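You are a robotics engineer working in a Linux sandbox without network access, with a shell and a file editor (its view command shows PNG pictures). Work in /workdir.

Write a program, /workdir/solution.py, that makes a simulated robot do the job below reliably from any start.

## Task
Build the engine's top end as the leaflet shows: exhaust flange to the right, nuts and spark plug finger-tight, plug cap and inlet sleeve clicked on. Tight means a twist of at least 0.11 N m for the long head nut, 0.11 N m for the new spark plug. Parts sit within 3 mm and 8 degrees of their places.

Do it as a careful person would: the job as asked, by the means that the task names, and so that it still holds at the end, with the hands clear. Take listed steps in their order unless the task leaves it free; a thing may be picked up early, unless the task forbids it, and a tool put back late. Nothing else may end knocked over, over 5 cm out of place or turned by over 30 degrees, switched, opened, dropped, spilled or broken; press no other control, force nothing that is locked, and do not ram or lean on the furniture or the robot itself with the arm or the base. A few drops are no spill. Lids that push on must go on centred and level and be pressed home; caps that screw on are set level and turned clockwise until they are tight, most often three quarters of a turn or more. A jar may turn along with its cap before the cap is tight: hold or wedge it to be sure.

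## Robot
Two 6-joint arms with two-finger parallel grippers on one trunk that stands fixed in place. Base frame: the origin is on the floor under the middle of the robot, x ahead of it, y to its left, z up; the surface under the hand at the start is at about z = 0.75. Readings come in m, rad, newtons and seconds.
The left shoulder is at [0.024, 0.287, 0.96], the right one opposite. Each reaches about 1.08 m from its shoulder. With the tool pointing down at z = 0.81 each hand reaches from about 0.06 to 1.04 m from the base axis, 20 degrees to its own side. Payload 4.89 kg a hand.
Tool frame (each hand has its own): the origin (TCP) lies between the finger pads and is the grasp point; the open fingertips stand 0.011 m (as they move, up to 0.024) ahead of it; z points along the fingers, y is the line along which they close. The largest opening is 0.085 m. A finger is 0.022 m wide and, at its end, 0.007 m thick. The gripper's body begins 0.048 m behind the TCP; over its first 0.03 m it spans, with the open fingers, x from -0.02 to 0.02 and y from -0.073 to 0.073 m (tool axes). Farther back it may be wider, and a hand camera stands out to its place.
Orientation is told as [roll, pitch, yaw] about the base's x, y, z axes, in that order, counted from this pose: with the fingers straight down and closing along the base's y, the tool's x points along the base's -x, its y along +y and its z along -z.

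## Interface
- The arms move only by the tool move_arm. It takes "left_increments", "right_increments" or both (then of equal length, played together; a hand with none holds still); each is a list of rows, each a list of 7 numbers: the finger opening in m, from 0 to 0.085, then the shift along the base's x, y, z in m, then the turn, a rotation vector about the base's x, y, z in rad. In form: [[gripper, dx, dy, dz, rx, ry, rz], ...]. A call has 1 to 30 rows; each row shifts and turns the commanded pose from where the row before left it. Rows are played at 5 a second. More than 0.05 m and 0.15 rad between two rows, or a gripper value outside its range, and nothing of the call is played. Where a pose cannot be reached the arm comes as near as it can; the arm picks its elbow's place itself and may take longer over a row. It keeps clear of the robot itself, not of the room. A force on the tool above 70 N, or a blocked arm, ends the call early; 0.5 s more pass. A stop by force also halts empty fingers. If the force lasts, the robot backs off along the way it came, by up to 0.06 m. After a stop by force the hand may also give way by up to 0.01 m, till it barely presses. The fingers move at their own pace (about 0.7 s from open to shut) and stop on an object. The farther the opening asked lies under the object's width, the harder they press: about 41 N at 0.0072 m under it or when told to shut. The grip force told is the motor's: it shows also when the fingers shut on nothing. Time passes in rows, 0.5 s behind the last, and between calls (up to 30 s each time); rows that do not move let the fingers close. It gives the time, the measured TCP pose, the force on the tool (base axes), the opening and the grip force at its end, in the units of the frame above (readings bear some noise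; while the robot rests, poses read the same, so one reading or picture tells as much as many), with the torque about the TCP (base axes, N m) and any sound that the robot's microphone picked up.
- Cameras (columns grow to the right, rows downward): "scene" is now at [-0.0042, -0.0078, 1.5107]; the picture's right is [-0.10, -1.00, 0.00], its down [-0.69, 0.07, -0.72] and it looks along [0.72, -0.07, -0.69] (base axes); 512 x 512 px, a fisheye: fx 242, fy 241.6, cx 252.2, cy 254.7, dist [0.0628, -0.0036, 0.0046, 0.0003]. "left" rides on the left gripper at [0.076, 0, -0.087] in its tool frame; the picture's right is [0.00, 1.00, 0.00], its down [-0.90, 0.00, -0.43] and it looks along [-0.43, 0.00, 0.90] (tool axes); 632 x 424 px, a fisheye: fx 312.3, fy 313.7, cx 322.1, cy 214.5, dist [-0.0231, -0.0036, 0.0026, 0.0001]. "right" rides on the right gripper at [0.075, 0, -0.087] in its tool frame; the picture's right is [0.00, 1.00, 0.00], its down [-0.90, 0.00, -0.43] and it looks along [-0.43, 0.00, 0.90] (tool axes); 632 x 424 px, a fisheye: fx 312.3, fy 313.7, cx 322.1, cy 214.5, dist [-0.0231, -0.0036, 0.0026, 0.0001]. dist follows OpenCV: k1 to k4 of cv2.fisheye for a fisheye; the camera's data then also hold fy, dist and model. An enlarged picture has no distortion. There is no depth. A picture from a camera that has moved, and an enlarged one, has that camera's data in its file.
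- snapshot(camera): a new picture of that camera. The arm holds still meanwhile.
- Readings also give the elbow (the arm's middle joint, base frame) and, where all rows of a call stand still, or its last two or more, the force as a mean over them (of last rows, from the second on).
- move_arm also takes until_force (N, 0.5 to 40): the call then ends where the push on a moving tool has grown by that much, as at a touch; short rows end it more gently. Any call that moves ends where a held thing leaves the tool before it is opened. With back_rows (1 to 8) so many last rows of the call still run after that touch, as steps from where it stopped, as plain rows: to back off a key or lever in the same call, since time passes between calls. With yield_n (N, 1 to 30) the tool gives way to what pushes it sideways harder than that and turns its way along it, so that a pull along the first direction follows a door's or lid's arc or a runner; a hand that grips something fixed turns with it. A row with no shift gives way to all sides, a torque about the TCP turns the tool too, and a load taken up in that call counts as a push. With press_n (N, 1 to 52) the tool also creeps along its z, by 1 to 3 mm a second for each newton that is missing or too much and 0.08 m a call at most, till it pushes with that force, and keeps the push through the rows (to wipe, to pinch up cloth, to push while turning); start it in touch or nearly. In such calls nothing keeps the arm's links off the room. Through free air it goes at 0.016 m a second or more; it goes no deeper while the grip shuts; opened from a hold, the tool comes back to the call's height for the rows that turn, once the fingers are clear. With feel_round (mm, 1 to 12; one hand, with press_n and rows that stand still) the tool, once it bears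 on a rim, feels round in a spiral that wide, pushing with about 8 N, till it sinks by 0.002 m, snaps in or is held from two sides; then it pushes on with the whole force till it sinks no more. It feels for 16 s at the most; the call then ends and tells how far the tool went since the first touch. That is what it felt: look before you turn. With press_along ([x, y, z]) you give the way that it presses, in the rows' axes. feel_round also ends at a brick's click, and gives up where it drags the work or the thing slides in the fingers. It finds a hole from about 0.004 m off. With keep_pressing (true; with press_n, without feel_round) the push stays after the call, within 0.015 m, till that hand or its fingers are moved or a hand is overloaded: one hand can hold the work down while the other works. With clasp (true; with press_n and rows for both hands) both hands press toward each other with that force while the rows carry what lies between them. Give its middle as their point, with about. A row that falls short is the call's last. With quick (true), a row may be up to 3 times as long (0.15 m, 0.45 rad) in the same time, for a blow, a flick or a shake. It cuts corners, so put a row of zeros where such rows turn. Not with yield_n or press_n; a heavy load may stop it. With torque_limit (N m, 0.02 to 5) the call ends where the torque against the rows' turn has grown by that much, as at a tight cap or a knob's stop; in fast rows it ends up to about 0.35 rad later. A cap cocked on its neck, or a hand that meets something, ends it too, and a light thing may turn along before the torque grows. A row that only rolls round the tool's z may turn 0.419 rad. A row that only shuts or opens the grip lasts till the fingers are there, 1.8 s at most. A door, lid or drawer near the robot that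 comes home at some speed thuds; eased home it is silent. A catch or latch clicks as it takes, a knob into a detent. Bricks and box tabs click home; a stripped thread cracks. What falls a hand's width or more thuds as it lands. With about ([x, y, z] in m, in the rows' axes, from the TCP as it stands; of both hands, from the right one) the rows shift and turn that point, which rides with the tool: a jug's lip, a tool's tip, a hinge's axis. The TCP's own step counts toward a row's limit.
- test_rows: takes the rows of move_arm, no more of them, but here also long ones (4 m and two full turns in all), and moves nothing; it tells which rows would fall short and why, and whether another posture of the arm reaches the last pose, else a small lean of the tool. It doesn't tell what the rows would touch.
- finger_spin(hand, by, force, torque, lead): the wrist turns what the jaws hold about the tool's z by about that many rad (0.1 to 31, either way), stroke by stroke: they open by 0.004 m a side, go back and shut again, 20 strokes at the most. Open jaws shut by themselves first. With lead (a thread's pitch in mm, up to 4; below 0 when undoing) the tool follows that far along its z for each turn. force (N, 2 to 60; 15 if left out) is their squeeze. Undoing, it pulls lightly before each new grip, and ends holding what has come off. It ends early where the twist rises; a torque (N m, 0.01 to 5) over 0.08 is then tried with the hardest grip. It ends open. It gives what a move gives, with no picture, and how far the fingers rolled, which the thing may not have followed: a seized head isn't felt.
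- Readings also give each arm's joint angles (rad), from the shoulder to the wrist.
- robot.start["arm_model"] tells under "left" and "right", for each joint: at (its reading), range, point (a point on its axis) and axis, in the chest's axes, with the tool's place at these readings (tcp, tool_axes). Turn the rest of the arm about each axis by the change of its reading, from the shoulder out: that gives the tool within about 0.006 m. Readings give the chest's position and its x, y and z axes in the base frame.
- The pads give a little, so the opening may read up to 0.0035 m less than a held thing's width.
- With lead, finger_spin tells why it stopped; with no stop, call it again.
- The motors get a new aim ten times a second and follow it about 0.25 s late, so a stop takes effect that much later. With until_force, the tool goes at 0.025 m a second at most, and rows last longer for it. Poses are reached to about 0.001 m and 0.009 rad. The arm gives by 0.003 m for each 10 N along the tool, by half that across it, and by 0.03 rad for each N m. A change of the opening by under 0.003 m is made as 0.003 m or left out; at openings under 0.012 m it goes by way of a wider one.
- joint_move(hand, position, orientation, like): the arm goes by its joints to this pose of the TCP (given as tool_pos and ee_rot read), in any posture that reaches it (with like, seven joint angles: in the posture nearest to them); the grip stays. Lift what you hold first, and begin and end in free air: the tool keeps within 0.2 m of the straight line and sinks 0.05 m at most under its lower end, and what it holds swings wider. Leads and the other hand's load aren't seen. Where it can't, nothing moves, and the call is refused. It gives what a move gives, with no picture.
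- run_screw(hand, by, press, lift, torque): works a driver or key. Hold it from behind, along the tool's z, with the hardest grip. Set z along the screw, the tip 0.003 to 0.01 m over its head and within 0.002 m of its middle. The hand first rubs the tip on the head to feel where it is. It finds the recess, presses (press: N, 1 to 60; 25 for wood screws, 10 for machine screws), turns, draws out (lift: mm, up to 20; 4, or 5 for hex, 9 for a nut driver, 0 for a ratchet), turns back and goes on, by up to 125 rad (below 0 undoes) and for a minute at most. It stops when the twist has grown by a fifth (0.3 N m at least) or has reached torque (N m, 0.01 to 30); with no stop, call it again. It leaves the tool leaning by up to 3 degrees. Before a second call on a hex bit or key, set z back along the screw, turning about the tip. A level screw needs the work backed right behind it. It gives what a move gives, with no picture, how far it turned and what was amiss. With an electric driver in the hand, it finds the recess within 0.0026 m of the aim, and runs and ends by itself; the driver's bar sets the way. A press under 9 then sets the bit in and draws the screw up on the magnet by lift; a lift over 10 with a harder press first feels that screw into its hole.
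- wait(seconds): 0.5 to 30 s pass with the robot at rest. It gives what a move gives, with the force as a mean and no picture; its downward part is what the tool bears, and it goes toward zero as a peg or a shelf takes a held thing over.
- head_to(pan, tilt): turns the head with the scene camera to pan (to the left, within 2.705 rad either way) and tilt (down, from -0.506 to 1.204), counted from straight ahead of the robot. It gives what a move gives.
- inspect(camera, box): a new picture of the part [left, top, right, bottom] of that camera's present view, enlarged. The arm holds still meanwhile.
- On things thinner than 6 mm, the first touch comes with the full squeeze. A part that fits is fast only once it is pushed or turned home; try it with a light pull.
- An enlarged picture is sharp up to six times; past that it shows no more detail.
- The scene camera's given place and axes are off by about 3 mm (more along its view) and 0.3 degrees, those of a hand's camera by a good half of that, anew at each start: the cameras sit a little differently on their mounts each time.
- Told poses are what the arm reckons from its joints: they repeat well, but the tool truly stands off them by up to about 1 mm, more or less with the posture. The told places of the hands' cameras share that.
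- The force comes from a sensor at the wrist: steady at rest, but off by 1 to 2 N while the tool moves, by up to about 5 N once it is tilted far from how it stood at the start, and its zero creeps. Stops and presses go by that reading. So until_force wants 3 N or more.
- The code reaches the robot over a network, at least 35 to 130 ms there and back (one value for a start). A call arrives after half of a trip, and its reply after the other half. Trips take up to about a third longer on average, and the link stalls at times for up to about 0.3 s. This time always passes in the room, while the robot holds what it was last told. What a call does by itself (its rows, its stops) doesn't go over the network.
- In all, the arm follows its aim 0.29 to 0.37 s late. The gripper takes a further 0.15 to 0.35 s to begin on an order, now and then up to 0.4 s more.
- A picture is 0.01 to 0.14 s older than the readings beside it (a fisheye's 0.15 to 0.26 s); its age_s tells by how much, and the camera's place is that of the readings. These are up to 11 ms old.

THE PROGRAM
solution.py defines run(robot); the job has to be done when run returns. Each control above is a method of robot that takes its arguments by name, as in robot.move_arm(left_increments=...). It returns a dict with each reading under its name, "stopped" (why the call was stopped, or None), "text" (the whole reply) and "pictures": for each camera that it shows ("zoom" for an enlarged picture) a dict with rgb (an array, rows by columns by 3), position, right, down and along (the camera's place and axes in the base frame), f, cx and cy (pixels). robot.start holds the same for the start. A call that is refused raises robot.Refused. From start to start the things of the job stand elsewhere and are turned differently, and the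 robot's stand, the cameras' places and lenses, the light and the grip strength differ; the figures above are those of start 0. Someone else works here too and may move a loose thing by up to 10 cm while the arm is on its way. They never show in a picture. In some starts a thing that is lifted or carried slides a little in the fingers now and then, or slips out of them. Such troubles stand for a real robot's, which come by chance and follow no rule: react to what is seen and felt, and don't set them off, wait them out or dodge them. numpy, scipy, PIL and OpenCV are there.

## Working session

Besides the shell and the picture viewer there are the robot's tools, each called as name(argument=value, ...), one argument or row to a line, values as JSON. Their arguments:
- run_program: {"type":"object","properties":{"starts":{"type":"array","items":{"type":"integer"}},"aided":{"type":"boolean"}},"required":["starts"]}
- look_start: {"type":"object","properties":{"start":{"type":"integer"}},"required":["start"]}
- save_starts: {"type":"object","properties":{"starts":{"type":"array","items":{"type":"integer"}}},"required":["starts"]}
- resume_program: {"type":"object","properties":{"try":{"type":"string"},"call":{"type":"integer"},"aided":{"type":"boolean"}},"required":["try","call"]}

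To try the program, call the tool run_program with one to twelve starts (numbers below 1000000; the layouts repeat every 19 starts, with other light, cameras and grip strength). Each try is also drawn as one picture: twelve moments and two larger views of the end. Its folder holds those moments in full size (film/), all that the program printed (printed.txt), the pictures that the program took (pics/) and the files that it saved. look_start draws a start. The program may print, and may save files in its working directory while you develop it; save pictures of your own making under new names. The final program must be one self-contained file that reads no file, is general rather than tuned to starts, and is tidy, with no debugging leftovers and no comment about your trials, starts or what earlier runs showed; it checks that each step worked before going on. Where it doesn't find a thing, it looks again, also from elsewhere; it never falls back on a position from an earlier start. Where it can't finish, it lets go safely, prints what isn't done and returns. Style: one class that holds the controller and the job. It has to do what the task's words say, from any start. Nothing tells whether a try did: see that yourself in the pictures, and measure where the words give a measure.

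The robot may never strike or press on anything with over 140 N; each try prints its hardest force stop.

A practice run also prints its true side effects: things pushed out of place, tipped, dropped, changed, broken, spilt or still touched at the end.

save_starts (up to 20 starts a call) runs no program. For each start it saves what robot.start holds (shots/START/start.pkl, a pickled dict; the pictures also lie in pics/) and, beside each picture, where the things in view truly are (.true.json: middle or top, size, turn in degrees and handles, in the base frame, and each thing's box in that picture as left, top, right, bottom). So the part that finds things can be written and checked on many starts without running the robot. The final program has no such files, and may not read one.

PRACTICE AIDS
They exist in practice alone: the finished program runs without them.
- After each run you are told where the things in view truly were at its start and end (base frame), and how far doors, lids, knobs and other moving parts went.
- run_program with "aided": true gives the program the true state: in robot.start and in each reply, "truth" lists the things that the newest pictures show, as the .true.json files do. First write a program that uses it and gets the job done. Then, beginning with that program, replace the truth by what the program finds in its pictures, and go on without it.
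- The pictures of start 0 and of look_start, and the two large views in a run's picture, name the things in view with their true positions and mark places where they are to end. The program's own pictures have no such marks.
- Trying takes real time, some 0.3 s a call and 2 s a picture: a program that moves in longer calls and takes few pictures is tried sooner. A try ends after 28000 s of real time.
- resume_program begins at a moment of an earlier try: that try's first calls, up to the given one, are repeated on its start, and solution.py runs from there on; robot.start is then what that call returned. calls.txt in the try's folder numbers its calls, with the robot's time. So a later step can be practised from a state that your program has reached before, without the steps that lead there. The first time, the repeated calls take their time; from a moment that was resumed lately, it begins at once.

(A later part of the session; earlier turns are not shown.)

```bash
cd /workdir && cat src/a_geo.py src/b_space.py src/c2_find.py
```

```text
# ---------------------------------------------------------------- geometry

def unit(v):
    v = np.asarray(v, float)
    return v / np.maximum(np.linalg.norm(v, axis=-1, keepdims=True), 1e-12)


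def wrap(angle, period=2 * np.pi):
    return (angle + period / 2) % period - period / 2


def heading(angle):
    return np.array([np.cos(angle), np.sin(angle), 0.0])


def turn(vector):
    return cv2.Rodrigues(np.asarray(vector, float))[0]


def turn_between(a, b):
    """The rotation vector that takes orientation a to orientation b."""
    return Rotation.from_matrix(b @ a.T).as_rotvec()


def angle_between(a, b):
    return float(np.arccos(np.clip(unit(a) @ unit(b), -1, 1)))


def swing(a, b):
    """The shortest rotation vector from direction a to direction b."""
    return unit(np.cross(a, b)) * angle_between(a, b)


def frame(position=(0, 0, 0), axes=np.eye(3)):
    pose = np.eye(4)
    pose[:3, :3], pose[:3, 3] = axes, position
    return pose


def upright(position, yaw=0.0):
    return frame(position, turn(UP * yaw))


def lying(position, yaw):
    """A pose whose z axis lies level along the heading, with its x axis up."""
    along = heading(yaw)
    return frame(position, np.column_stack([UP, np.cross(along, UP), along]))


def downward(position, yaw=0.0, lean=0.0):
    """A tool pose with the camera on the side of the heading; lean tips the hand to that side."""
    return frame(position, turn(UP * yaw) @ turn([0, lean, 0]) @ np.diag([1.0, -1.0, -1.0]))


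def shifted(pose, by):
    return frame(pose[:3, 3] + by, pose[:3, :3])


def carry(pose, points):
    return np.asarray(points, float) @ pose[:3, :3].T + pose[:3, 3]


def yaw_of(pose):
    return float(np.arctan2(pose[1, 0], pose[0, 0]))


def inverse(pose):
    return frame(-pose[:3, :3].T @ pose[:3, 3], pose[:3, :3].T)


# ---------------------------------------------------------------- pictures

def make_view(picture):
    axes = np.column_stack([picture["right"], picture["down"], picture["along"]])
    return SimpleNamespace(
        image=cv2.GaussianBlur(picture["rgb"].astype(np.float32) / 255, (0, 0), 0.7),
        pose=frame(picture["position"], Rotation.from_matrix(axes).as_matrix()), dist=picture.get("dist"), fingers=[],
        focal=np.array([picture["f"], picture.get("fy", picture["f"])]), centre=np.array([picture["cx"], picture["cy"]]))


def remounted(view, change):
    """The view as it would be with the lens shifted and turned on its mount."""
    return SimpleNamespace(**{**vars(view), "pose": view.lens @ change @ inverse(view.lens) @ view.pose})


def project(view, points):
    local = (np.asarray(points, float) - view.pose[:3, 3]) @ view.pose[:3, :3]
    if view.dist is None:
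        scale = 1 / np.maximum(local[..., 2], 1e-3)
    else:
        radius = np.maximum(np.hypot(local[..., 0], local[..., 1]), 1e-9)
        angle = np.arctan2(radius, local[..., 2])
        scale = angle * np.polyval([*view.dist[::-1], 1], angle ** 2) / radius
    return local[..., :2] * scale[..., None] * view.focal + view.centre


def sample(view, pixels):
    """Colours at an array (rows, columns, 2) of pixel places; NaN outside the picture."""
    pixels = np.clip(pixels, -9, 9999).astype(np.float32)
    return cv2.remap(view.image, pixels[..., 0], pixels[..., 1], cv2.INTER_LINEAR,
                     borderMode=cv2.BORDER_CONSTANT, borderValue=(np.nan,) * 3)


def in_picture(view, points):
    pixels = project(view, points)
    return ((pixels > 2) & (pixels < np.array(view.image.shape[1::-1]) - 3)).all(-1)


def plan_grid(pose, half, step):
    """Points of a square patch in the xy plane of a pose; rows run along x, columns along y."""
    count = int(round(half / step))
    line = np.arange(-count, count + 1) * step
    x, y = np.meshgrid(line, line, indexing="ij")
    return carry(pose, np.stack([x, y, np.zeros_like(x)], -1))


# ---------------------------------------------------------------- edge models
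# An edge set has rows of (point, tangent, shade). Shade +1 or -1 asks for the brighter side to
# lie right or left of the tangent as the camera sees it; 0 takes either.

def ring(radius, z=0.0, x=0.0, y=0.0, shade=0, count=32, arc=(0, 2 * np.pi)):
    """A circle about z; seen from above, shade +1 means brighter outside."""
    a = arc[0] + (np.arange(count) + 0.5) * (arc[1] - arc[0]) / count
    c, s, one = np.cos(a), np.sin(a), np.ones(count)
    return np.column_stack([x + radius * c, y + radius * s, z * one, -s, c, 0 * one, shade * one])


def line(a, b, shade=0, count=12):
    a, b = np.asarray(a, float), np.asarray(b, float)
    points = a + np.outer((np.arange(count) + 0.5) / count, b - a)
    return np.column_stack([points, np.tile([*unit(b - a), shade], (count, 1))])


def outline(corners, z, shade=0, count=12, trim=0.0):
    """The sides of a polygon given counter-clockwise, each cut short by trim at both ends."""
    corners = np.column_stack([corners, np.full(len(corners), z)])
    return np.vstack([line(a + trim * unit(b - a), b - trim * unit(b - a), shade, count)
                      for a, b in zip(corners, np.roll(corners, -1, 0))])


def flanks(eye, radius, low, high, x=0.0, y=0.0, shade=0, count=10):
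    """The two outlines of a cylinder along z as seen from eye; shade +1 means brighter outside."""
    bearing = np.arctan2(eye[1] - y, eye[0] - x)
    spread = np.arccos(radius / max(np.hypot(eye[0] - x, eye[1] - y), 1.5 * radius))
    right, left = ([x + radius * np.cos(a), y + radius * np.sin(a)] for a in (bearing + spread, bearing - spread))
    return np.vstack([line([*right, low], [*right, high], shade, count), line([*left, high], [*left, low], shade, count)])


def placed(pose, edges):
    return np.column_stack([carry(pose, edges[:, :3]), edges[:, 3:6] @ pose[:3, :3].T, edges[:, 6]])


def edge_pixels(view, edges):
    """Where edges fall in a picture, their normals there, and pixels per metre at each."""
    at = project(view, edges[:, :3])
    along = unit(project(view, edges[:, :3] + 1e-4 * edges[:, 3:6]) - at)
    scale = view.focal[0] / np.linalg.norm(edges[:, :3] - view.pose[:3, 3], axis=1)
    return at, np.column_stack([-along[:, 1], along[:, 0]]), scale


def edge_contrast(view, at, normal, shade, offsets):
    """The step in colour across each edge at offsets (pixels) along its normal."""
    along = np.column_stack([normal[:, 1], -normal[:, 0]])
    places = at[:, None] + offsets[..., None] * normal[:, None]
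    step = sum(sample(view, places + normal[:, None] + k * along[:, None])
               - sample(view, places - normal[:, None] + k * along[:, None]) for k in (-1.5, 0, 1.5)) / 3
    size = np.nan_to_num(np.linalg.norm(step, axis=-1))
    return np.where(step.sum(-1) * shade[:, None] < 0, 0, size)


def find_edges(view, edges, reach):
    """For each model edge: the nearest clear picture edge within reach, its normal and a weight."""
    at, normal, scale = edge_pixels(view, edges)
    span = np.maximum(reach * scale, 1.5)
    offsets = np.arange(-int(span.max() + 1.5), int(span.max() + 1.5) + 1, dtype=float)
    size = edge_contrast(view, at, normal, edges[:, 6], offsets)
    before, middle, after = size[:, :-2], size[:, 1:-1], size[:, 2:]
    nearness = np.exp(-0.5 * (offsets[1:-1] / span[:, None] / 0.7) ** 2) * (abs(offsets[1:-1]) <= span[:, None] + 0.5)
    merit = np.sqrt(middle) * nearness * ((middle >= before) & (middle > after))
    rows, best = np.arange(len(at)), merit.argmax(1)
    b, m, a = before[rows, best], middle[rows, best], after[rows, best]
    offset = offsets[1:-1][best] + np.clip(0.5 * (a - b) / np.maximum(2 * m - a - b, 1e-6), -0.5, 0.5)
    weight = np.clip((m - FAINT_EDGE) / (3 * FAINT_EDGE), 0, 1) * (merit[rows, best] > 0)
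    return at + offset[:, None] * normal, normal / scale[:, None], weight


def linearise(scene, values, spread, targets):
    """How far each edge lies from its target along the normal, and how that grows with each value."""
    def misses(trial):
        return np.concatenate([((project(view, edges[:, :3]) - target) * normal).sum(1)
                               for (view, edges), (target, normal, *_) in zip(scene(trial), targets)])

    miss = misses(values)
    return miss, np.column_stack([(misses(values + 1e-3 * nudge) - miss) / 1e-3 for nudge in np.diag(spread)])


def sweep_edges(scene, spread):
    """Try thousands of values within the spread and give those at which most edges show."""
    pairs = scene(0 * spread)
    pixels = [edge_pixels(view, edges) for view, edges in pairs]
    _, slope = linearise(scene, 0 * spread, spread, [(at, normal / scale[:, None]) for at, normal, scale in pixels])
    size = np.sqrt(np.mean((slope ** 2).sum(1)))
    step = max(0.1 * MM, size / 30)
    offsets = np.arange(-120, 121) * step
    shown = np.vstack([edge_contrast(view, at, normal, edges[:, 6], np.outer(scale, offsets))
                       for (view, edges), (at, normal, scale) in zip(pairs, pixels)])
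    shown = np.tanh(shown / (5 * FAINT_EDGE)).astype(np.float32)
    dice = np.random.default_rng(0)
    rows = dice.permutation(len(slope))[:400]
    trials = dice.normal(size=(3000, len(spread)))
    for blur, width in ((0.15, 0.3), (0.08, 0.12), (0.04, 0.05), (0.02, 0)):
        table = cv2.GaussianBlur(shown[rows], (41, 1), max(blur * size / step, 0.5))
        columns = np.clip(np.rint(trials @ slope[rows].T / step).astype(int) + 120, 0, 240)
        scores = table[np.arange(len(rows)), columns].mean(1) - 0.004 * (trials ** 2).sum(1)
        trials = np.repeat(trials[np.argsort(-scores)[:60]], 25, axis=0)
        trials += width * dice.normal(size=trials.shape)
    return trials[0] * spread


def fit_edges(scene, spread, reaches, sweep=True):
    """Find the values that lay a model's edges on the pictures' edges.

    scene(values) lists (view, edges); spread says how far each value may stray from zero.
    Gives the values and the share of the edges that then have a picture edge close by.
    """
    spread = np.maximum(spread, 1e-7)
    values = sweep_edges(scene, spread) if sweep else 0 * spread
    for reach in np.array(reaches) * MM:
        found = [find_edges(view, edges, reach) for view, edges in scene(values)]
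        weight = np.concatenate([w for _, _, w in found])
        miss, slope = linearise(scene, values, spread, found)
        step = np.zeros(len(spread))
        for width in (reach, reach / 2, reach / 3, reach / 3):
            trust = weight / (1 + ((miss + slope @ step) / width) ** 2) ** 2 / EDGE_NOISE ** 2
            step = -np.linalg.solve(slope.T @ (slope * trust[:, None]) + np.eye(len(spread)),
                                    slope.T @ (trust * miss) + values / spread)
        values = values + step * spread
    return values, float(np.mean((abs(miss + slope @ step) < 0.6 * reach) * np.minimum(2 * weight, 1)))


# ---------------------------------------------------------------- room for the hand

def box(pose, low, high, corner=0.0):
    """A box between two corners (mm) in a pose, its upright edges rounded by corner."""
    low, high = np.array(low) * MM, np.array(high) * MM
    return carry(pose, (low + high) / 2), pose[:3, :3], (high - low) / 2, corner * MM


def box_distances(points, boxes):
    """Signed distances, points by boxes."""
    def outside(a, b):
        return np.hypot(np.maximum(a, 0), np.maximum(b, 0)) + np.minimum(np.maximum(a, b), 0)

    middle, axes, half, corner = (np.array(column) for column in zip(*boxes))
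    x, y, z = (abs((points[None] - middle[:, None]) @ axes) - half[:, None]).T
    return outside(outside(x + corner, y + corner) - corner, z)


def hidden(points, eye, boxes):
    """Which points the boxes, taken with square corners, hide from an eye."""
    covered = np.zeros(len(points), bool)
    for middle, axes, half, _ in boxes:
        start, way = (eye - middle) @ axes, (points - eye) @ axes + 1e-12
        a, b = (-half - start) / way, (half - start) / way
        covered |= np.maximum(np.minimum(a, b).max(1), 0) < np.minimum(np.maximum(a, b).min(1), 0.998)
    return covered


def clearance(balls, boxes):
    return float((box_distances(balls[:, :3], boxes) - balls[:, 3:]).min())


def tip_reach(opening):
    """How far the fingertips stand ahead of the TCP."""
    return float(np.interp(opening / MM, [0, 12, 25, 40, 60, 85], [24.3, 24.3, 23.8, 22.5, 18.7, 11.0])) * MM


def hand_balls(opening):
    """The gripper with its camera as balls (x, y, z, radius) in the tool frame."""
    half, tip = opening / 2 / MM, tip_reach(opening) / MM
    balls = [(0, 0, -118, 39), (0, 0, -155, 39), (0, 0, -195, 41), (-42, 0, -92, 17), (-42, 0, -108, 17),
             (82, 0, -97, 21), (55, 0, -114, 10), (0, 0, -68, 22)]
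    for side in (-1, 1):
        for x in (-7.5, 0, 7.5):
            balls += [(x, side * (half + 3.5), tip - back, 3.5) for back in (3.5, 9, 16, 24, 32)]
        for x in (-5, 5):
            balls += [(x, side * (half + 7), tip - back, 6.5) for back in (12, 22, 32)]
            balls += [(x, side * (half + out), tip - 45, 10) for out in (9, 22)]
            balls += [(x, side * (half / 2 + 38), tip / 2 - 57, 11), (x, side * 64, -68 - half / 3, 11)]
        balls += [(0, side * 20, -48, 20), (0, side * 30, -80, 21)]
    return np.array(balls) * MM


def finger_boxes(tool, opening):
    """The fingers and their links, for what they hide from the camera."""
    half, tip = opening / 2 / MM, tip_reach(opening) / MM
    return [box(tool, (-x, min(side * inner, side * outer), tip - far), (x, max(side * inner, side * outer), tip - near))
            for side in (-1, 1) for x, inner, outer, near, far in
            ((11.5, half + 0.6, half + 8, 0, 40), (9, half + 6, half + 14, 5, 40), (20, half + 1, half + 50, 36, 110))]


def finger_edges(opening):
    """The borders of the grey strip that each finger shows the camera, in the tool frame."""
    half, tip = opening / 2 / MM, tip_reach(opening) / MM
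    found = []
    for side in (-1, 1):
        inner, outer = side * (half + 1.4), side * (half + 6.5)
        found += [line([11, inner, tip - 36], [11, inner, tip - 6], side, 40),
                  line([11, outer, tip - 16], [11, outer, tip - 36], side, 40),
                  line([11, outer - side, tip - 37.4], [11, inner + side, tip - 37.4], side, 60)]
    return np.vstack(found) * [MM, MM, MM, 1, 1, 1, 1]


def unhidden(edges, eye, inside):
    """The edges from which the way to the eye does not pass through a solid."""
    steps = np.geomspace(0.8, 130, 36) * MM
    points = edges[:, None, :3] + unit(eye - edges[:, :3])[:, None] * steps[:, None]
    return edges[~inside(points.reshape(-1, 3)).reshape(len(edges), -1).any(1)]


# ---------------------------------------------------------------- finding things on the bench
# A tone is a colour relative to the bench's blue: warmth, greenness and lightness, each with its
# tolerance. That holds under any light and for any camera.

TONE_AXES = np.array([[1, -0.5, 1 / 3], [0, 1, 1 / 3], [-1, -0.5, 1 / 3]], np.float32)
TONES = {"bench": ((0.02, 0, 0), (0.12, 0.05, 0.9)), "steel": ((0.35, 0, 0.15), (0.17, 0.05, 0.7)),
         "white": ((0.33, 0, 0.5), (0.2, 0.05, 0.35)), "dark": ((0.35, 0, -0.6), (0.14, 0.05, 0.4)),
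         "brass": ((0.72, 0.17, 0), (0.3, 0.08, 0.9)), "orange": ((1.3, 0.12, 0), (0.5, 0.12, 0.8)),
         "copper": ((1.15, 0.01, 0), (0.4, 0.07, 0.8)), "red": ((1.25, -0.38, -0.3), (0.45, 0.15, 0.8)),
         "green": ((0.27, 0.27, 0), (0.15, 0.09, 0.6)), "wood": ((0.88, 0.09, 0), (0.25, 0.07, 0.7))}


def plan_of(view, centre, half, step):
    """A picture as a map of the bench round a point, with a layer for each tone and edge direction."""
    points = plan_grid(frame(centre), half, step)
    logs = np.log(sample(view, project(view, points)) + 0.04)
    tones = logs @ TONE_AXES
    cool = abs(tones[..., 0] - np.nanpercentile(tones[..., 0], 15)) < 0.1
    tones -= np.median(tones[cool], axis=0)
    layers = [np.exp(-0.5 * (((tones - mean) / spread) ** 2).sum(-1)) for mean, spread in TONES.values()]
    layers[0] = np.maximum(layers[0], 0.5 * layers[-1])
    across, along = (cv2.Sobel(logs, cv2.CV_32F, *order, scale=0.25) for order in ((0, 1), (1, 0)))
    for angle in np.arange(8) * np.pi / 8:
        square_on, sideways = (np.linalg.norm(across * np.cos(a) + along * np.sin(a), axis=-1) for a in (angle + np.pi / 2, angle))
        layers.append(cv2.dilate(np.nan_to_num(np.tanh(np.maximum(square_on - sideways, 0) / 0.3)), np.ones((2, 2))))
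    layers = np.nan_to_num(np.array(layers, np.float32))
    layers[:, [0, -1]] = layers[:, :, [0, -1]] = 0
    return SimpleNamespace(layers=layers, origin=points[0, 0], step=step, eye=view.pose[:3, 3], centre=centre, half=half)


def blank_out(plan, boxes):
    """Wipe from a plan what the boxes hide."""
    points = plan_grid(frame(plan.centre), plan.half, 2 * MM)
    clear = ~hidden(points.reshape(-1, 3), plan.eye, boxes).reshape(points.shape[:2])
    plan.layers *= cv2.resize(clear.astype(np.float32), plan.layers.shape[1:])


def template(sort, pose, yaws, **spots):
    """How a thing looks from above in a pose over the origin: its edges, and spots (mm) of each tone."""
    view = SimpleNamespace(pose=frame([0, 0, 2]), fingers=[])
    edges = placed(pose, seen_edges(sort, pose, view))
    edges = edges[abs(edges[:, 5]) < 0.5]
    return SimpleNamespace(kind=sort, pose=pose, yaws=np.array(yaws), edges=edges[::1 + len(edges) // 90],
                           spots=[(list(TONES).index(tone), carry(pose, at[:, :3] * MM)) for tone, at in spots.items()])


def layer_values(plan, layers, points, places, yaw):
    """A plan's values under a template's points, for each place of the template."""
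    enlarged = (plan.eye[2] - plan.origin[2]) / (plan.eye[2] - plan.origin[2] - points[:, 2:])
    at = places[:, None, :2] + (points @ turn(UP * yaw).T)[:, :2] - plan.eye[:2]
    cells = np.clip(np.rint((plan.eye[:2] + at * enlarged - plan.origin[:2]) / plan.step), 0, plan.layers.shape[1] - 1).astype(int)
    return plan.layers[layers, cells[..., 0], cells[..., 1]]


def tone_match(plan, pattern, places, yaw):
    shares = [layer_values(plan, layer, points, places, yaw).mean(1) for layer, points in pattern.spots]
    return np.prod(shares, axis=0) ** (1 / len(shares))


def edge_match(plan, pattern, places, yaw):
    directions = np.rint((np.arctan2(pattern.edges[:, 4], pattern.edges[:, 3]) + yaw) * 8 / np.pi).astype(int) % 8
    return layer_values(plan, len(TONES) + directions, pattern.edges[:, :3], places, yaw).mean(1)


def matches(plan, pattern, reach, count):
    """The best poses of a template within reach of the plan's centre, with their scores."""
    def scores(places, yaws):
        return np.array([tone_match(plan, pattern, places, yaw) * edge_match(plan, pattern, places, yaw) for yaw in yaws])

    places = plan_grid(frame(plan.centre), reach, plan.step * (1 if len(pattern.yaws) == 1 else 2)).reshape(-1, 3)
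    layer, points = pattern.spots[0]
    hue = np.max([layer_values(plan, layer, points[::2], places, yaw).mean(1) for yaw in pattern.yaws[::9]], axis=0)
    best = np.argsort(-hue)[:30000 // len(pattern.yaws[::3])]
    places = places[best[hue[best] > 0.15]]
    rough, found = scores(places, pattern.yaws[::3]).max(0), []
    while len(found) < count and rough.max(initial=0) > 0.08:
        seed = places[rough.argmax()]
        rough[np.linalg.norm(places - seed, axis=1) < 0.8 * pattern.kind.radius] = 0
        near = plan_grid(frame(seed), 3 * plan.step, plan.step).reshape(-1, 3)
        fine = scores(near, pattern.yaws)
        yaw, place = np.unravel_index(fine.argmax(), fine.shape)
        found.append((float(fine.max()), upright(near[place], pattern.yaws[yaw]) @ pattern.pose))
    return sorted(found, key=lambda match: -match[0])


def degrees(start, stop, step):
    return np.radians(np.arange(start, stop, step))


def stripes(x, ys, low, high, count=4):
    """Spots along z on the upper side of a part that lies down."""
    return np.vstack([line([x, side * y, low], [x, side * y, high], count=count) for y in ys for side in (-1, 1)])


def standing(sort, rest=0, holder=None, usual=True, fair=0.36, **spots):
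    """The template of an upright part, on the bench or at a height in its holder. A match counts from the score fair."""
    yaws = degrees(0, np.degrees(sort.period) - 1, 2.5) if sort.period else [0.0]
    return SimpleNamespace(**vars(template(sort, frame(rest * MM * UP), yaws, **spots)), holder=holder, usual=usual, fair=fair)


def laid(sort, usual=True, fair=0.36, **spots):
    """The template of a part on its side, with the bench all round it."""
    out, length = sort.high[0] / MM + 3.5, sort.height / MM
    rim = np.vstack([stripes(0, [out], 0, length), *[line([0, -3, z], [0, 3, z], count=3) for z in (-4.5, length + 4.5)]])
    pattern = template(sort, lying([-sort.height / 2, 0, sort.lies_at], 0), degrees(0, 180 if sort.reversible else 360, 4), **spots, bench=rim)
    return SimpleNamespace(**vars(pattern), holder=None, usual=usual, fair=fair)


def sheet_shape():
    found = line([0, 212, 0], [0, -212, 0], count=40), line([0, -212, 0], [120, -212, 0]), line([120, 212, 0], [0, 212, 0])
    return dict(edges=lambda eye: np.vstack(found), inside=lambda points: points[:, 2] < -9, solids=[((0, -212, -8), (304, 212, 2), 0)])


SHEET = kind("leaflet", sheet_shape(), [])
SHEET_LOOK = template(SHEET, frame(axes=turn([0, -np.radians(61), 0])), degrees(-21, 22, 1.5),
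                      white=np.vstack([line([x, -200, 0], [x, 200, 0], count=20) for x in (12, 70)]),
                      bench=np.vstack([line([-12, -230, 0], [-12, 230, 0]), *[line([0, y, 0], [30, y, 0], count=4) for y in (-230, 230)]]))
ENGINE_LOOK = template(ENGINE, frame(), degrees(-12, 13, 2),
                       orange=np.vstack([line([-95, side * 30, 4], [-95, side * 88, 4], count=6) for side in (-1, 1)]
                                        + [line([-20, side * 80, 4], [20, side * 80, 4], count=4) for side in (-1, 1)]),
                       steel=ring(15, 110, count=6))
WEBS = np.vstack([ring(37, 1.5, count=3, arc=(a - 0.5, a + 0.5)) for a in degrees(0, 360, 90)])
PART_LOOKS = [
    standing(FOOT_GASKET, 12, GASKET_RACK, green=WEBS),
    standing(HEAD_GASKET, 12, GASKET_RACK, copper=WEBS),
    standing(BARREL, fair=0.45, white=WEBS + [0, 0, 68.5, 0, 0, 0, 0], copper=line([64, -8, 49], [64, 8, 49], count=4)),
    standing(HEAD, steel=ring(42, 15, count=16), bench=ring(72, 12, count=16)),
    standing(FOOT_GASKET, usual=False, green=WEBS),
    standing(HEAD_GASKET, usual=False, copper=WEBS, bench=ring(20, count=8)),
    standing(WASHER, 12, WASHER_RAIL, white=ring(7, 2.4, count=12), wood=ring(1.5, count=4)),
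    standing(PLUG, 6, PLUG_BLOCK, white=ring(4.5, 59, count=12), steel=ring(8.5, 27, count=12)),
    laid(CAP, red=np.vstack([stripes(7, [3, 7.5], 1, 34), stripes(4, [3], 37, 45, 2)])),
    standing(CAP, fair=0.4, red=np.vstack([ring(3, 46, count=4), ring(8, 35, count=12)]), bench=ring(15, 35, count=12)),
    laid(PLUG, white=stripes(5, [2], 29, 57), dark=stripes(6, [2, 4], 2, 11, 2)),
    standing(PLUG, usual=False, white=ring(4.5, 59, count=12), steel=ring(8.5, 27, count=12), bench=ring(17, 22, count=12)),
    standing(SLEEVE, dark=ring(15.5, 32, count=16), bench=ring(24, 25, count=16)),
    laid(SLEEVE, usual=False, dark=stripes(13, [5, 13], 1, 31)),
    laid(NUT, brass=stripes(4, [2, 5.5], 1, 23)),
    standing(NUT, fair=0.28, brass=np.vstack([ring(5.6, 24, count=12), ring(2, 24, count=4)]), bench=ring(12, 20, count=12)),
    standing(WASHER, usual=False, white=ring(7, 2.4, count=12), bench=np.vstack([ring(2, count=6), ring(13, count=8)])),
    standing(DOWEL, fair=0.52, steel=ring(5, 16, count=12), bench=ring(8.5, 14, count=12)),
    laid(DOWEL, usual=False, fair=0.45, steel=stripes(5, [1, 4], 1, 15))]


def sighting(sort, pose, eye, pattern=None, score=1.1):
    """A loose part as last seen; a score over 1 is a fair match."""
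    return SimpleNamespace(kind=sort, pose=pose, eye=eye, pattern=pattern, score=score, views=[])


def distinct(parts):
    """Sighted parts without those that are a larger or clearer one seen again or mistaken."""
    kept = []
    for part in sorted(parts, key=lambda part: -min(part.score, 1.6 + 0.05 * part.score) * part.kind.radius ** 0.3):
        middle = middle_of(part.kind, part.pose)
        core = carry(part.pose, [[0, 0, share * part.kind.height] for share in (0.25, 0.5, 0.75)])
        if is_large(part.kind):
            core = middle + ring(0.025, count=8)[:, :3]
        for other in kept:
            boxes = solids(other.kind, other.pose)
            if box_distances(core, boxes).min() < 2 * MM or hidden(middle[None], part.eye, boxes)[0]:
                break
        else:
            kept.append(part)
    return kept
```

```bash
cd /workdir && cat src/d_control.py src/e1_station.py src/e2_survey.py
```

```text
class TopEndBuilder:
    """Drives the two arms and does the job."""

    def __init__(self, robot):
        self.robot = robot
        self.reading = robot.start
        self.arms = {hand: self.read_arm(hand) for hand in HANDS}
        self.engine = self.sheet = None
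        self.fixtures = []
        self.loose = []
        self.fitted = []
        self.mishaps = []
        self.last_seen = None
        self.delivered = False

    # ------------------------------------------------------------ readings and arm geometry

    def read_arm(self, hand):
        model = self.reading["arm_model"][hand]
        point, across = np.array(model["point"]), np.array(model["axis"][1])
        wrist = point[5] + np.array(model["axis"][5]) * ((point[6] - point[5]) @ model["axis"][5])
        picture = self.reading["pictures"][hand]
        view = make_view(picture)
        return SimpleNamespace(
            base=point[0] + self.reading["chest position"], side=(point[0] - point[5]) @ across,
            upper=np.linalg.norm(np.cross(point[3] - point[0], across)),
            fore=np.linalg.norm(np.cross(point[4] - point[3], across)),
            knuckle=np.linalg.norm(wrist - point[5]), length=np.linalg.norm(wrist - model["tcp"]),
            aim=self.tool(hand), opening=WIDE_OPEN, held=None, engine=None,
            lens=view, mount=inverse(self.tool(hand)) @ view.pose, correction=frame())

    def tool(self, hand):
        axes = Rotation.from_euler("xyz", self.reading[hand + "_ee_rot"]).as_matrix() @ np.diag([-1.0, 1.0, -1.0])
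        return frame(self.reading[hand + "_tool_pos"], axes)

    def gap(self, hand):
        return self.reading[hand + "_finger_gap"]

    def force(self, hand):
        return np.array(self.reading[hand + "_force"])

    def wrist_axes(self, hand, position, along):
        """The wrist's middle, the elbow's axis and the axis about which the tool swings."""
        arm = self.arms[hand]
        wrist = position - arm.length * along
        out = wrist[:2] - arm.base[:2]
        bearing = np.arctan2(out[1], out[0]) + np.arcsin(np.clip(arm.side / np.linalg.norm(out), -1, 1))
        across = heading(bearing + np.pi / 2)
        return wrist, across, unit(np.cross(along, across))

    def roll(self, hand, pose):
        """The turn of the last joint at a tool pose."""
        _, _, hinge = self.wrist_axes(hand, pose[:3, 3], pose[:3, 2])
        return float(np.arctan2(-pose[:3, 1] @ hinge, -pose[:3, 0] @ hinge))

    def rolled(self, hand, position, along, roll):
        """The tool pose with this place, direction and turn of the last joint."""
        _, _, hinge = self.wrist_axes(hand, position, along)
        x = turn(-along * roll) @ -hinge
        return frame(position, np.column_stack([x, np.cross(along, x), along]))

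    def spare_reach(self, hand, pose):
        """How much farther the arm could stretch at a tool pose."""
        arm = self.arms[hand]
        wrist, across, hinge = self.wrist_axes(hand, pose[:3, 3], pose[:3, 2])
        return arm.upper + arm.fore - np.linalg.norm(wrist - arm.knuckle * hinge + arm.side * across - arm.base)

    def pulled_in(self, hand, pose, spare=0.015):
        """The pose, shifted towards the arm's base as far as it takes to reach it."""
        inward = unit((self.arms[hand].base - pose[:3, 3]) * [1, 1, 0])
        for _ in range(60):
            if self.spare_reach(hand, pose) >= spare:
                break
            pose = shifted(pose, 5 * MM * inward)
        return pose

    def arm_balls(self, hand, pose):
        """Wrist and forearm as balls in the base frame; None where the pose is out of reach."""
        arm = self.arms[hand]
        wrist, across, hinge = self.wrist_axes(hand, pose[:3, 3], pose[:3, 2])
        knuckle = wrist - arm.knuckle * hinge
        end = knuckle + arm.side * across
        span = np.linalg.norm(end - arm.base)
        awkward = pose[2, 2] > -0.25 or abs(pose[:3, 2] @ across) > 0.9 or pose[:3, 2] @ np.cross(across, UP) < -0.62
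        if awkward or not 0.2 < span < arm.upper + arm.fore - 0.003 or abs(self.roll(hand, pose)) > ROLL_LIMIT:
            return None
        reach = (end - arm.base) / span
        foot = (span ** 2 + arm.upper ** 2 - arm.fore ** 2) / (2 * span)
        elbow = arm.base + foot * reach + np.sqrt(arm.upper ** 2 - foot ** 2) * np.cross(reach, across)
        return np.array([[*wrist, 0.058], [*knuckle, 0.07], [*(knuckle + end) / 2, 0.06],
                         *[[*(end + share * (elbow - end)), 0.075] for share in (0, 0.15, 0.3, 0.5, 0.75, 1)]])

    def room(self, hand, pose, boxes, opening=None, load=None):
        """How far arm, hand and load (balls in the tool frame) keep from the boxes; -1 if out of reach."""
        limbs = self.arm_balls(hand, pose)
        if limbs is None:
            return -1.0
        balls = hand_balls(self.arms[hand].opening if opening is None else opening)
        if load is not None:
            balls = np.vstack([balls, load])
        return clearance(np.vstack([limbs, np.column_stack([carry(pose, balls[:, :3]), balls[:, 3]])]), boxes)

    # ------------------------------------------------------------ moving

    def play(self, hand, poses, **options):
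        """Play tool poses as rows. Gives the reason if the arm was stopped early."""
        arm = self.arms[hand]
        for first in range(0, len(poses), 30):
            chain = [arm.aim, *poses[first:first + 30]]
            rows = [[arm.opening, *(b[:3, 3] - a[:3, 3]).tolist(), *turn_between(a[:3, :3], b[:3, :3]).tolist()]
                    for a, b in zip(chain, chain[1:])]
            self.reading = self.robot.move_arm(**{hand + "_increments": rows}, **options)
            arm.aim = chain[-1]
            if self.reading["stopped"] or "press_n" in options:
                arm.aim = self.tool(hand)
            if self.reading["stopped"]:
                return self.reading["stopped"]
        return None

    def path(self, hand, start, goal, pace=0.04):
        """Poses along a straight line, eased at both ends, with the last joint inside its range."""
        tip = swing(start[:3, 2], goal[:3, 2])
        first, last = self.roll(hand, start), self.roll(hand, goal)
        shift = goal[:3, 3] - start[:3, 3]
        count = int(max(1, 1.5 * np.linalg.norm(shift) / pace, 1.5 * (np.linalg.norm(tip) + abs(last - first)) / 0.14))
        while True:
            shares = np.linspace(0, 1, count + 2)[1:]
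            poses = [self.rolled(hand, start[:3, 3] + s * shift, turn(s * tip) @ start[:3, 2], first + s * (last - first))
                     for s in shares ** 2 * (3 - 2 * shares)]
            if all(np.linalg.norm(turn_between(a[:3, :3], b[:3, :3])) < 0.148 for a, b in zip([start, *poses], poses)):
                return poses
            count += 1 + count // 8

    def glide(self, hand, *goals, pace=0.04):
        """Go through the goals in straight lines and come to rest."""
        poses = [self.arms[hand].aim]
        for goal in goals:
            poses += self.path(hand, poses[-1], goal, pace)
        stopped = self.play(hand, poses[1:] + [poses[-1]])
        if stopped:
            raise Setback(f"the {hand} arm {stopped}")

    def route(self, hand, goal):
        """Stops on the lowest way to a goal that keeps clear of everything, or None."""
        arm = self.arms[hand]
        start, boxes = arm.aim, self.obstacles()
        load = None if arm.held is None else load_balls(arm.held)
        ends = [(pose[:3, 3], self.room(hand, pose, boxes, load=load)) for pose in (start, goal)]

        def surplus(pose):
            wanted = min(0.02, *[max(room, -0.02) + 0.3 * np.linalg.norm(pose[:3, 3] - at) for at, room in ends])
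            return self.room(hand, pose, boxes, load=load) - wanted

        best, lowest = (-0.01, None), min(start[2, 3], goal[2, 3])
        for height, spare, late in itertools.product(lowest + np.arange(0, 0.33, 0.025), (0.015, 0.09), (False, True)):
            raised = [self.pulled_in(hand, shifted(pose, (height - pose[2, 3]) * UP), spare) if height > pose[2, 3] + 0.003 else pose
                      for pose in (start, goal)]
            if late:
                raised.insert(1, self.pulled_in(hand, frame((raised[0] + raised[1])[:3, 3] / 2 - [0.08, 0, 0], start[:3, :3]), spare))
            stops = [pose for pose, before in zip([*raised, goal], [start, *raised]) if pose is not before]
            worst = np.inf
            for pose in (pose for a, b in zip([start, *stops], stops) for pose in self.path(hand, a, b, 0.02)):
                worst = min(worst, surplus(pose))
                if worst < best[0]:
                    break
            if worst > -0.002:
                return stops
            if worst > best[0]:
                best = worst, stops
        return best[1]

    def travel(self, hand, goal):
        stops = self.route(hand, goal)
        if stops is None:
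            raise Setback(f"no clear way for the {hand} hand")
        self.glide(hand, *stops, pace=0.045 if self.arms[hand].held is None else 0.03)

    def settle(self, hand, goal):
        """Reach a pose closely. The arm ignores very small steps, so each correction comes from above."""
        arm = self.arms[hand]
        self.glide(hand, goal, pace=0.015)
        for _ in range(3):
            miss = goal[:3, 3] - self.tool(hand)[:3, 3]
            twist = turn_between(self.tool(hand)[:3, :3], goal[:3, :3])
            if np.linalg.norm(miss[:2]) < 0.3 * MM and abs(miss[2]) < 0.6 * MM and np.linalg.norm(twist) < 0.005:
                return
            arm.aim = frame(goal[:3, 3] - 0.8 * miss, turn(-0.8 * twist) @ goal[:3, :3])
            self.play(hand, [shifted(goal, 3 * MM * UP), goal, goal])

    def feel(self, hand, by, force, step=2 * MM):
        """Shift the tool until the push on it grows by force. Tells whether it was stopped."""
        start, count = self.arms[hand].aim, int(np.ceil(np.linalg.norm(by) / step))
        return self.play(hand, [shifted(start, np.asarray(by) * k / count) for k in range(1, count + 1)], until_force=force) is not None

    def set_jaws(self, hand, opening):
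        arm = self.arms[hand]
        arm.opening = float(np.clip(opening, 0, WIDE_OPEN))
        self.play(hand, [arm.aim] * 3)

    def parking(self, hand):
        return downward([0.42, 0.8 * self.arms[hand].base[1], BENCH_HEIGHT + 0.33], np.pi)

    def park(self, hand):
        if not np.allclose(self.arms[hand].aim, self.parking(hand), atol=0.01):
            self.travel(hand, self.parking(hand))

    def take_over(self, hand):
        """Clear the bench for one hand by parking the other."""
        self.park(HANDS[1 - HANDS.index(hand)])

    # ------------------------------------------------------------ taking pictures

    def camera(self, hand, pose):
        """The hand's camera as it would be at a tool pose."""
        arm = self.arms[hand]
        return SimpleNamespace(**{**vars(arm.lens), "pose": pose @ arm.mount @ arm.correction})

    def look(self, hand, point, radius):
        """An enlarged picture of the surroundings of a point, from where the hand stands."""
        arm, tool = self.arms[hand], self.tool(hand)
        lens = self.camera(hand, tool)
        middle = project(lens, point)
        half = max(lens.focal[0] * np.arctan(radius / np.linalg.norm(point - lens.pose[:3, 3])), 45)
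        size = np.array(lens.image.shape[1::-1])
        low = np.clip(middle - half, 0, size - 60)
        high = np.clip(middle + half, low + 60, size)
        view = make_view(self.robot.inspect(camera=hand, box=[int(v) for v in (*low, *high)])["pictures"]["zoom"])
        told = frame(view.pose[:3, 3], (tool @ arm.mount)[:3, :3])
        view.lens, view.tool = told @ arm.correction, told @ inverse(arm.mount)
        view.pose = view.lens @ inverse(told) @ view.pose
        view.fingers = finger_boxes(view.tool, self.gap(hand))
        return view

    def viewpoint(self, hand, point, distance, slant=0.15, side=None):
        """A tool pose from which the camera sees a point freely, about slant off the vertical.

        side is the wished heading from the point to the camera.
        """
        arm, boxes = self.arms[hand], self.obstacles()
        tall = [b for b in boxes if box_distances(point[None], [b])[0, 0] > 0.02]
        wish = yaw_of(arm.aim) if side is None else side
        options = itertools.product(wish + np.radians([0, 30, -30, 60, -60, 90, -90, 135, -135, 180]),
                                    slant + np.array([0, 0.2, 0.4]), (0, -0.25, 0.25, 0.5), (1, 1.3))
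        costs = lambda o: abs(o[0] - wish) * (0.15 if side is None else 0.6) + 2 * (o[1] - slant) + abs(o[2]) + o[3]
        for yaw, off, lean, farther in sorted(options, key=costs):
            if not -0.02 < off - lean < 0.56:
                continue
            eye = point + distance * farther * (np.cos(off) * UP + np.sin(off) * heading(yaw))
            pose = downward((0, 0, 0), yaw, lean)
            pose = shifted(pose, eye - (pose @ arm.mount)[:3, 3])
            sight = point + np.outer(np.linspace(0.05, 1, 20), eye - point)
            if self.room(hand, pose, boxes) > 0.015 and box_distances(sight, tall).min() > 0.008:
                return pose
        return None

    def look_from_above(self, hand, point, radius, distance, slant=0.15, side=None):
        pose = self.viewpoint(hand, point, distance, slant, side)
        if pose is None:
            return None
        self.take_over(hand)
        self.travel(hand, pose)
        return self.look(hand, point, radius)

    # ------------------------------------------------------------ the bench and the engine

    def obstacles(self, but=None):
        """Everything that a hand has to keep clear of, as boxes; the first is the bench."""
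        parts = [part for part in self.loose + self.fitted if part is not getattr(but, "was", but)]
        return [*self.fixtures, *solids(ENGINE, self.engine), *[b for part in parts for b in solids(part.kind, part.pose)]]

    def find_station(self):
        """Find the engine and the leaflet with the head's camera, and map the workplace round them."""
        for pan, tilt in [(None, None), (0, 0.75), (0.3, 0.75), (-0.3, 0.75), (0, 0.55)]:
            if pan is not None:
                for hand in HANDS:
                    self.glide(hand, self.parking(hand))
                self.robot.head_to(pan=pan, tilt=tilt)
            view = make_view(self.robot.snapshot(camera="scene")["pictures"]["scene"])
            engines = matches(plan_of(view, np.array([0.8, 0, BENCH_HEIGHT]), 0.6, 4 * MM), ENGINE_LOOK, 0.4, 4)
            if not engines or engines[0][0] < 0.2:
                continue
            engine = engines[0][1]
            sheets = matches(plan_of(view, carry(engine, [0.22, 0, 0]), 0.6, 4 * MM), SHEET_LOOK, 0.22, 4)
            if sheets and sheets[0][0] > 0.25:
                self.sheet = shifted(sheets[0][1], -engine[:3, 3])
                return self.move_map(engine)
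        raise Unfinished("the engine and its leaflet are not in sight")

    def move_map(self, engine):
        self.engine = engine
        self.fixtures = [box(engine, *corners) for corners in [BENCH, *HOLDERS, *WALLS]] + solids(SHEET, shifted(self.sheet, engine[:3, 3]))

    def vantage(self, hand, roll):
        """A tool pose over the engine with this turn of the wrist, drawn back until it is clear."""
        for back in np.arange(0, 0.1, 0.01):
            pose = self.pulled_in(hand, self.rolled(hand, carry(self.engine, [-back, 0, 0.225]), -UP, roll))
            if self.room(hand, pose, self.obstacles()) > 0.025:
                break
        return pose

    def calibrate(self, hand):
        """Measure the engine and the mount of the hand's camera together.

        Views of the engine at several turns of the wrist give the camera's tilt, and a view of
        the fingers gives its place.
        """
        arm = self.arms[hand]
        self.take_over(hand)
        arm.opening = 0.055
        views = []
        for roll in (-2.1, 0, 2.1):
            self.travel(hand, self.vantage(hand, roll))
            views.append(self.look(hand, carry(self.engine, [-0.01, 0, 0.09]), 0.125))
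        fingers = self.look(hand, self.tool(hand)[:3, 3], 0.048)
        strips = placed(fingers.tool, finger_edges(self.gap(hand)))
        found = matches(plan_of(views[1], self.engine[:3, 3], 0.2, 1.5 * MM), ENGINE_LOOK, 0.03, 1)
        engine, correction = found[0][1] if found else self.engine, frame()
        for reaches in ((8, 5, 3, 2), (3, 3, 2, 1.5, 1, 0.7, 0.5, 0.5)):
            rough = reaches[0] > 3
            seen = [seen_edges(ENGINE, engine, view) for view in views]
            seen = [edges[edges[:, 2] < 5 * MM] if rough else edges for edges in seen]

            def changed(values):
                return correction @ frame(values[:3], turn(values[3:6])), nudged(engine, values[6:12], np.eye(3), engine[:3, 3])

            def scene(values):
                mount, pose = changed(values)
                pairs = [(view, placed(shifted(pose, offset), edges))
                         for view, edges, offset in zip(views, seen, values[12:].reshape(-1, 3))]
                return [(remounted(view, mount), edges) for view, edges in pairs + [(fingers, strips)] * (not rough)]

            spread = [0.002] * 3 + [0.005] * 3 + [0.005] * 3 + [0.001, 0.001, 0.01] + [1e-6 if rough else 0.001] * 3 * len(views)
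            values, quality = fit_edges(scene, spread, reaches, sweep=False)
            correction, engine = changed(values)
        arm.correction = arm.correction @ correction
        arm.engine = upright(carry(engine, [0, 0, 0.12]) - 0.12 * UP, yaw_of(engine))
        return quality

    # ------------------------------------------------------------ keeping track of the loose parts

    def parts_of(self, sort):
        return [part for part in self.loose if part.kind is sort]

    def still_loose(self, sort):
        return sort.count - sum(part.kind is sort for part in self.fitted)

    def rested(self, pattern, pose, eye):
        """A sighted pose, raised along the line of sight onto what lies under it; None if it cannot be there."""
        middle = middle_of(pattern.kind, pose)
        under = (middle * [1, 1, 0] + (self.engine[2, 3] + MM) * UP)[None]
        if pattern.holder:
            return pose if box_distances(under, [box(self.engine, *pattern.holder)])[0, 0] < 2 * MM else None
        bases = self.fixtures + solids(ENGINE, self.engine)
        if box_distances(under - 2 * MM * UP, bases[:1])[0, 0] > 0:
            return None
        level = max([b[0][2] + b[2][2] - self.engine[2, 3] for b, gap in zip(bases, box_distances(under, bases)[0]) if gap < 0], default=0)
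        return shifted(pose, (eye - middle) * level / (eye - middle)[2]) if level < 5 * MM else None

    def screens(self, view, large):
        """The boxes that may hide a large or a small part in a picture."""
        parts = self.fitted + [part for part in self.loose if is_large(part.kind) and not large]
        return (self.fixtures[1 + len(HOLDERS):] + solids(ENGINE, self.engine)[1:] + view.fingers
                + [b for part in parts for b in solids(part.kind, part.pose)])

    def take_stock(self, view, centre, reach, sought=(), lenience=1.0):
        """Bring the list of loose parts up to date with a picture. The kinds sought may lie any way."""
        eye = view.pose[:3, 3]
        for large in (True, False):
            screens, seen = self.screens(view, large), []
            plan = plan_of(view, centre, reach + (0.08 if large else 0.04), (2 if large else 0.8) * MM)
            blank_out(plan, screens)

            def in_plain_sight(part, margin):
                middle = middle_of(part.kind, part.pose)
                rim = middle + ring(margin * part.kind.radius, count=8)[:, :3]
                return (is_large(part.kind) == large and abs(middle - centre)[:2].max() < reach + 0.01 * (1 - margin)
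                        and in_picture(view, rim).all() and not hidden(rim, eye, screens).any())

            for pattern in PART_LOOKS:
                sort = pattern.kind
                wanted = pattern.usual or sort in sought or any(part.pattern is pattern for part in self.loose)
                if not wanted or not self.still_loose(sort) or is_large(sort) != large:
                    continue
                for score, pose in matches(plan, pattern, reach, self.still_loose(sort) + 1):
                    part = sighting(sort, self.rested(pattern, pose, eye), eye, pattern, score / pattern.fair)
                    if part.score > (lenience if sort in sought else 1) and part.pose is not None and in_plain_sight(part, 0.5):
                        seen.append(part)
            self.loose = distinct(seen + [part for part in self.loose if not in_plain_sight(part, 1.3)])

    def survey(self, sought, near, effort):
        """Look over the bench, beginning near a point, until all parts of the kinds sought are known.

        With more effort the views come from other sides and fainter matches count.
        """
        aims = carry(self.engine, [(x - 0.02 * effort, y + 0.05 * (effort % 2), 0) for x in (-0.08, 0.1 + 0.04 * effort)
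                                   for y in (0.33, 0.17, -0.06, -0.26, -0.46)]).tolist()
        while aims and any(sum(part.score > 1 for part in self.parts_of(sort)) < self.still_loose(sort) for sort in sought):
            aims.sort(key=lambda aim: np.linalg.norm(np.subtract(aim, near)) + 0.2 * ((aim[1] > 0.04) != (near[1] > 0.04)))
            near = np.array(aims.pop(0))
            for hand in HANDS if near[1] > 0.04 else HANDS[::-1]:
                self.arms[hand].opening = WIDE_OPEN
                view = self.look_from_above(hand, near, 0.17, 0.35, 0.22, np.pi + [0, 0, 1.3, -1.3][effort % 4])
                if view is not None:
                    self.take_stock(view, near, 0.14, sought if effort else (), 0.75 if effort > 1 else 1)
                    break
```

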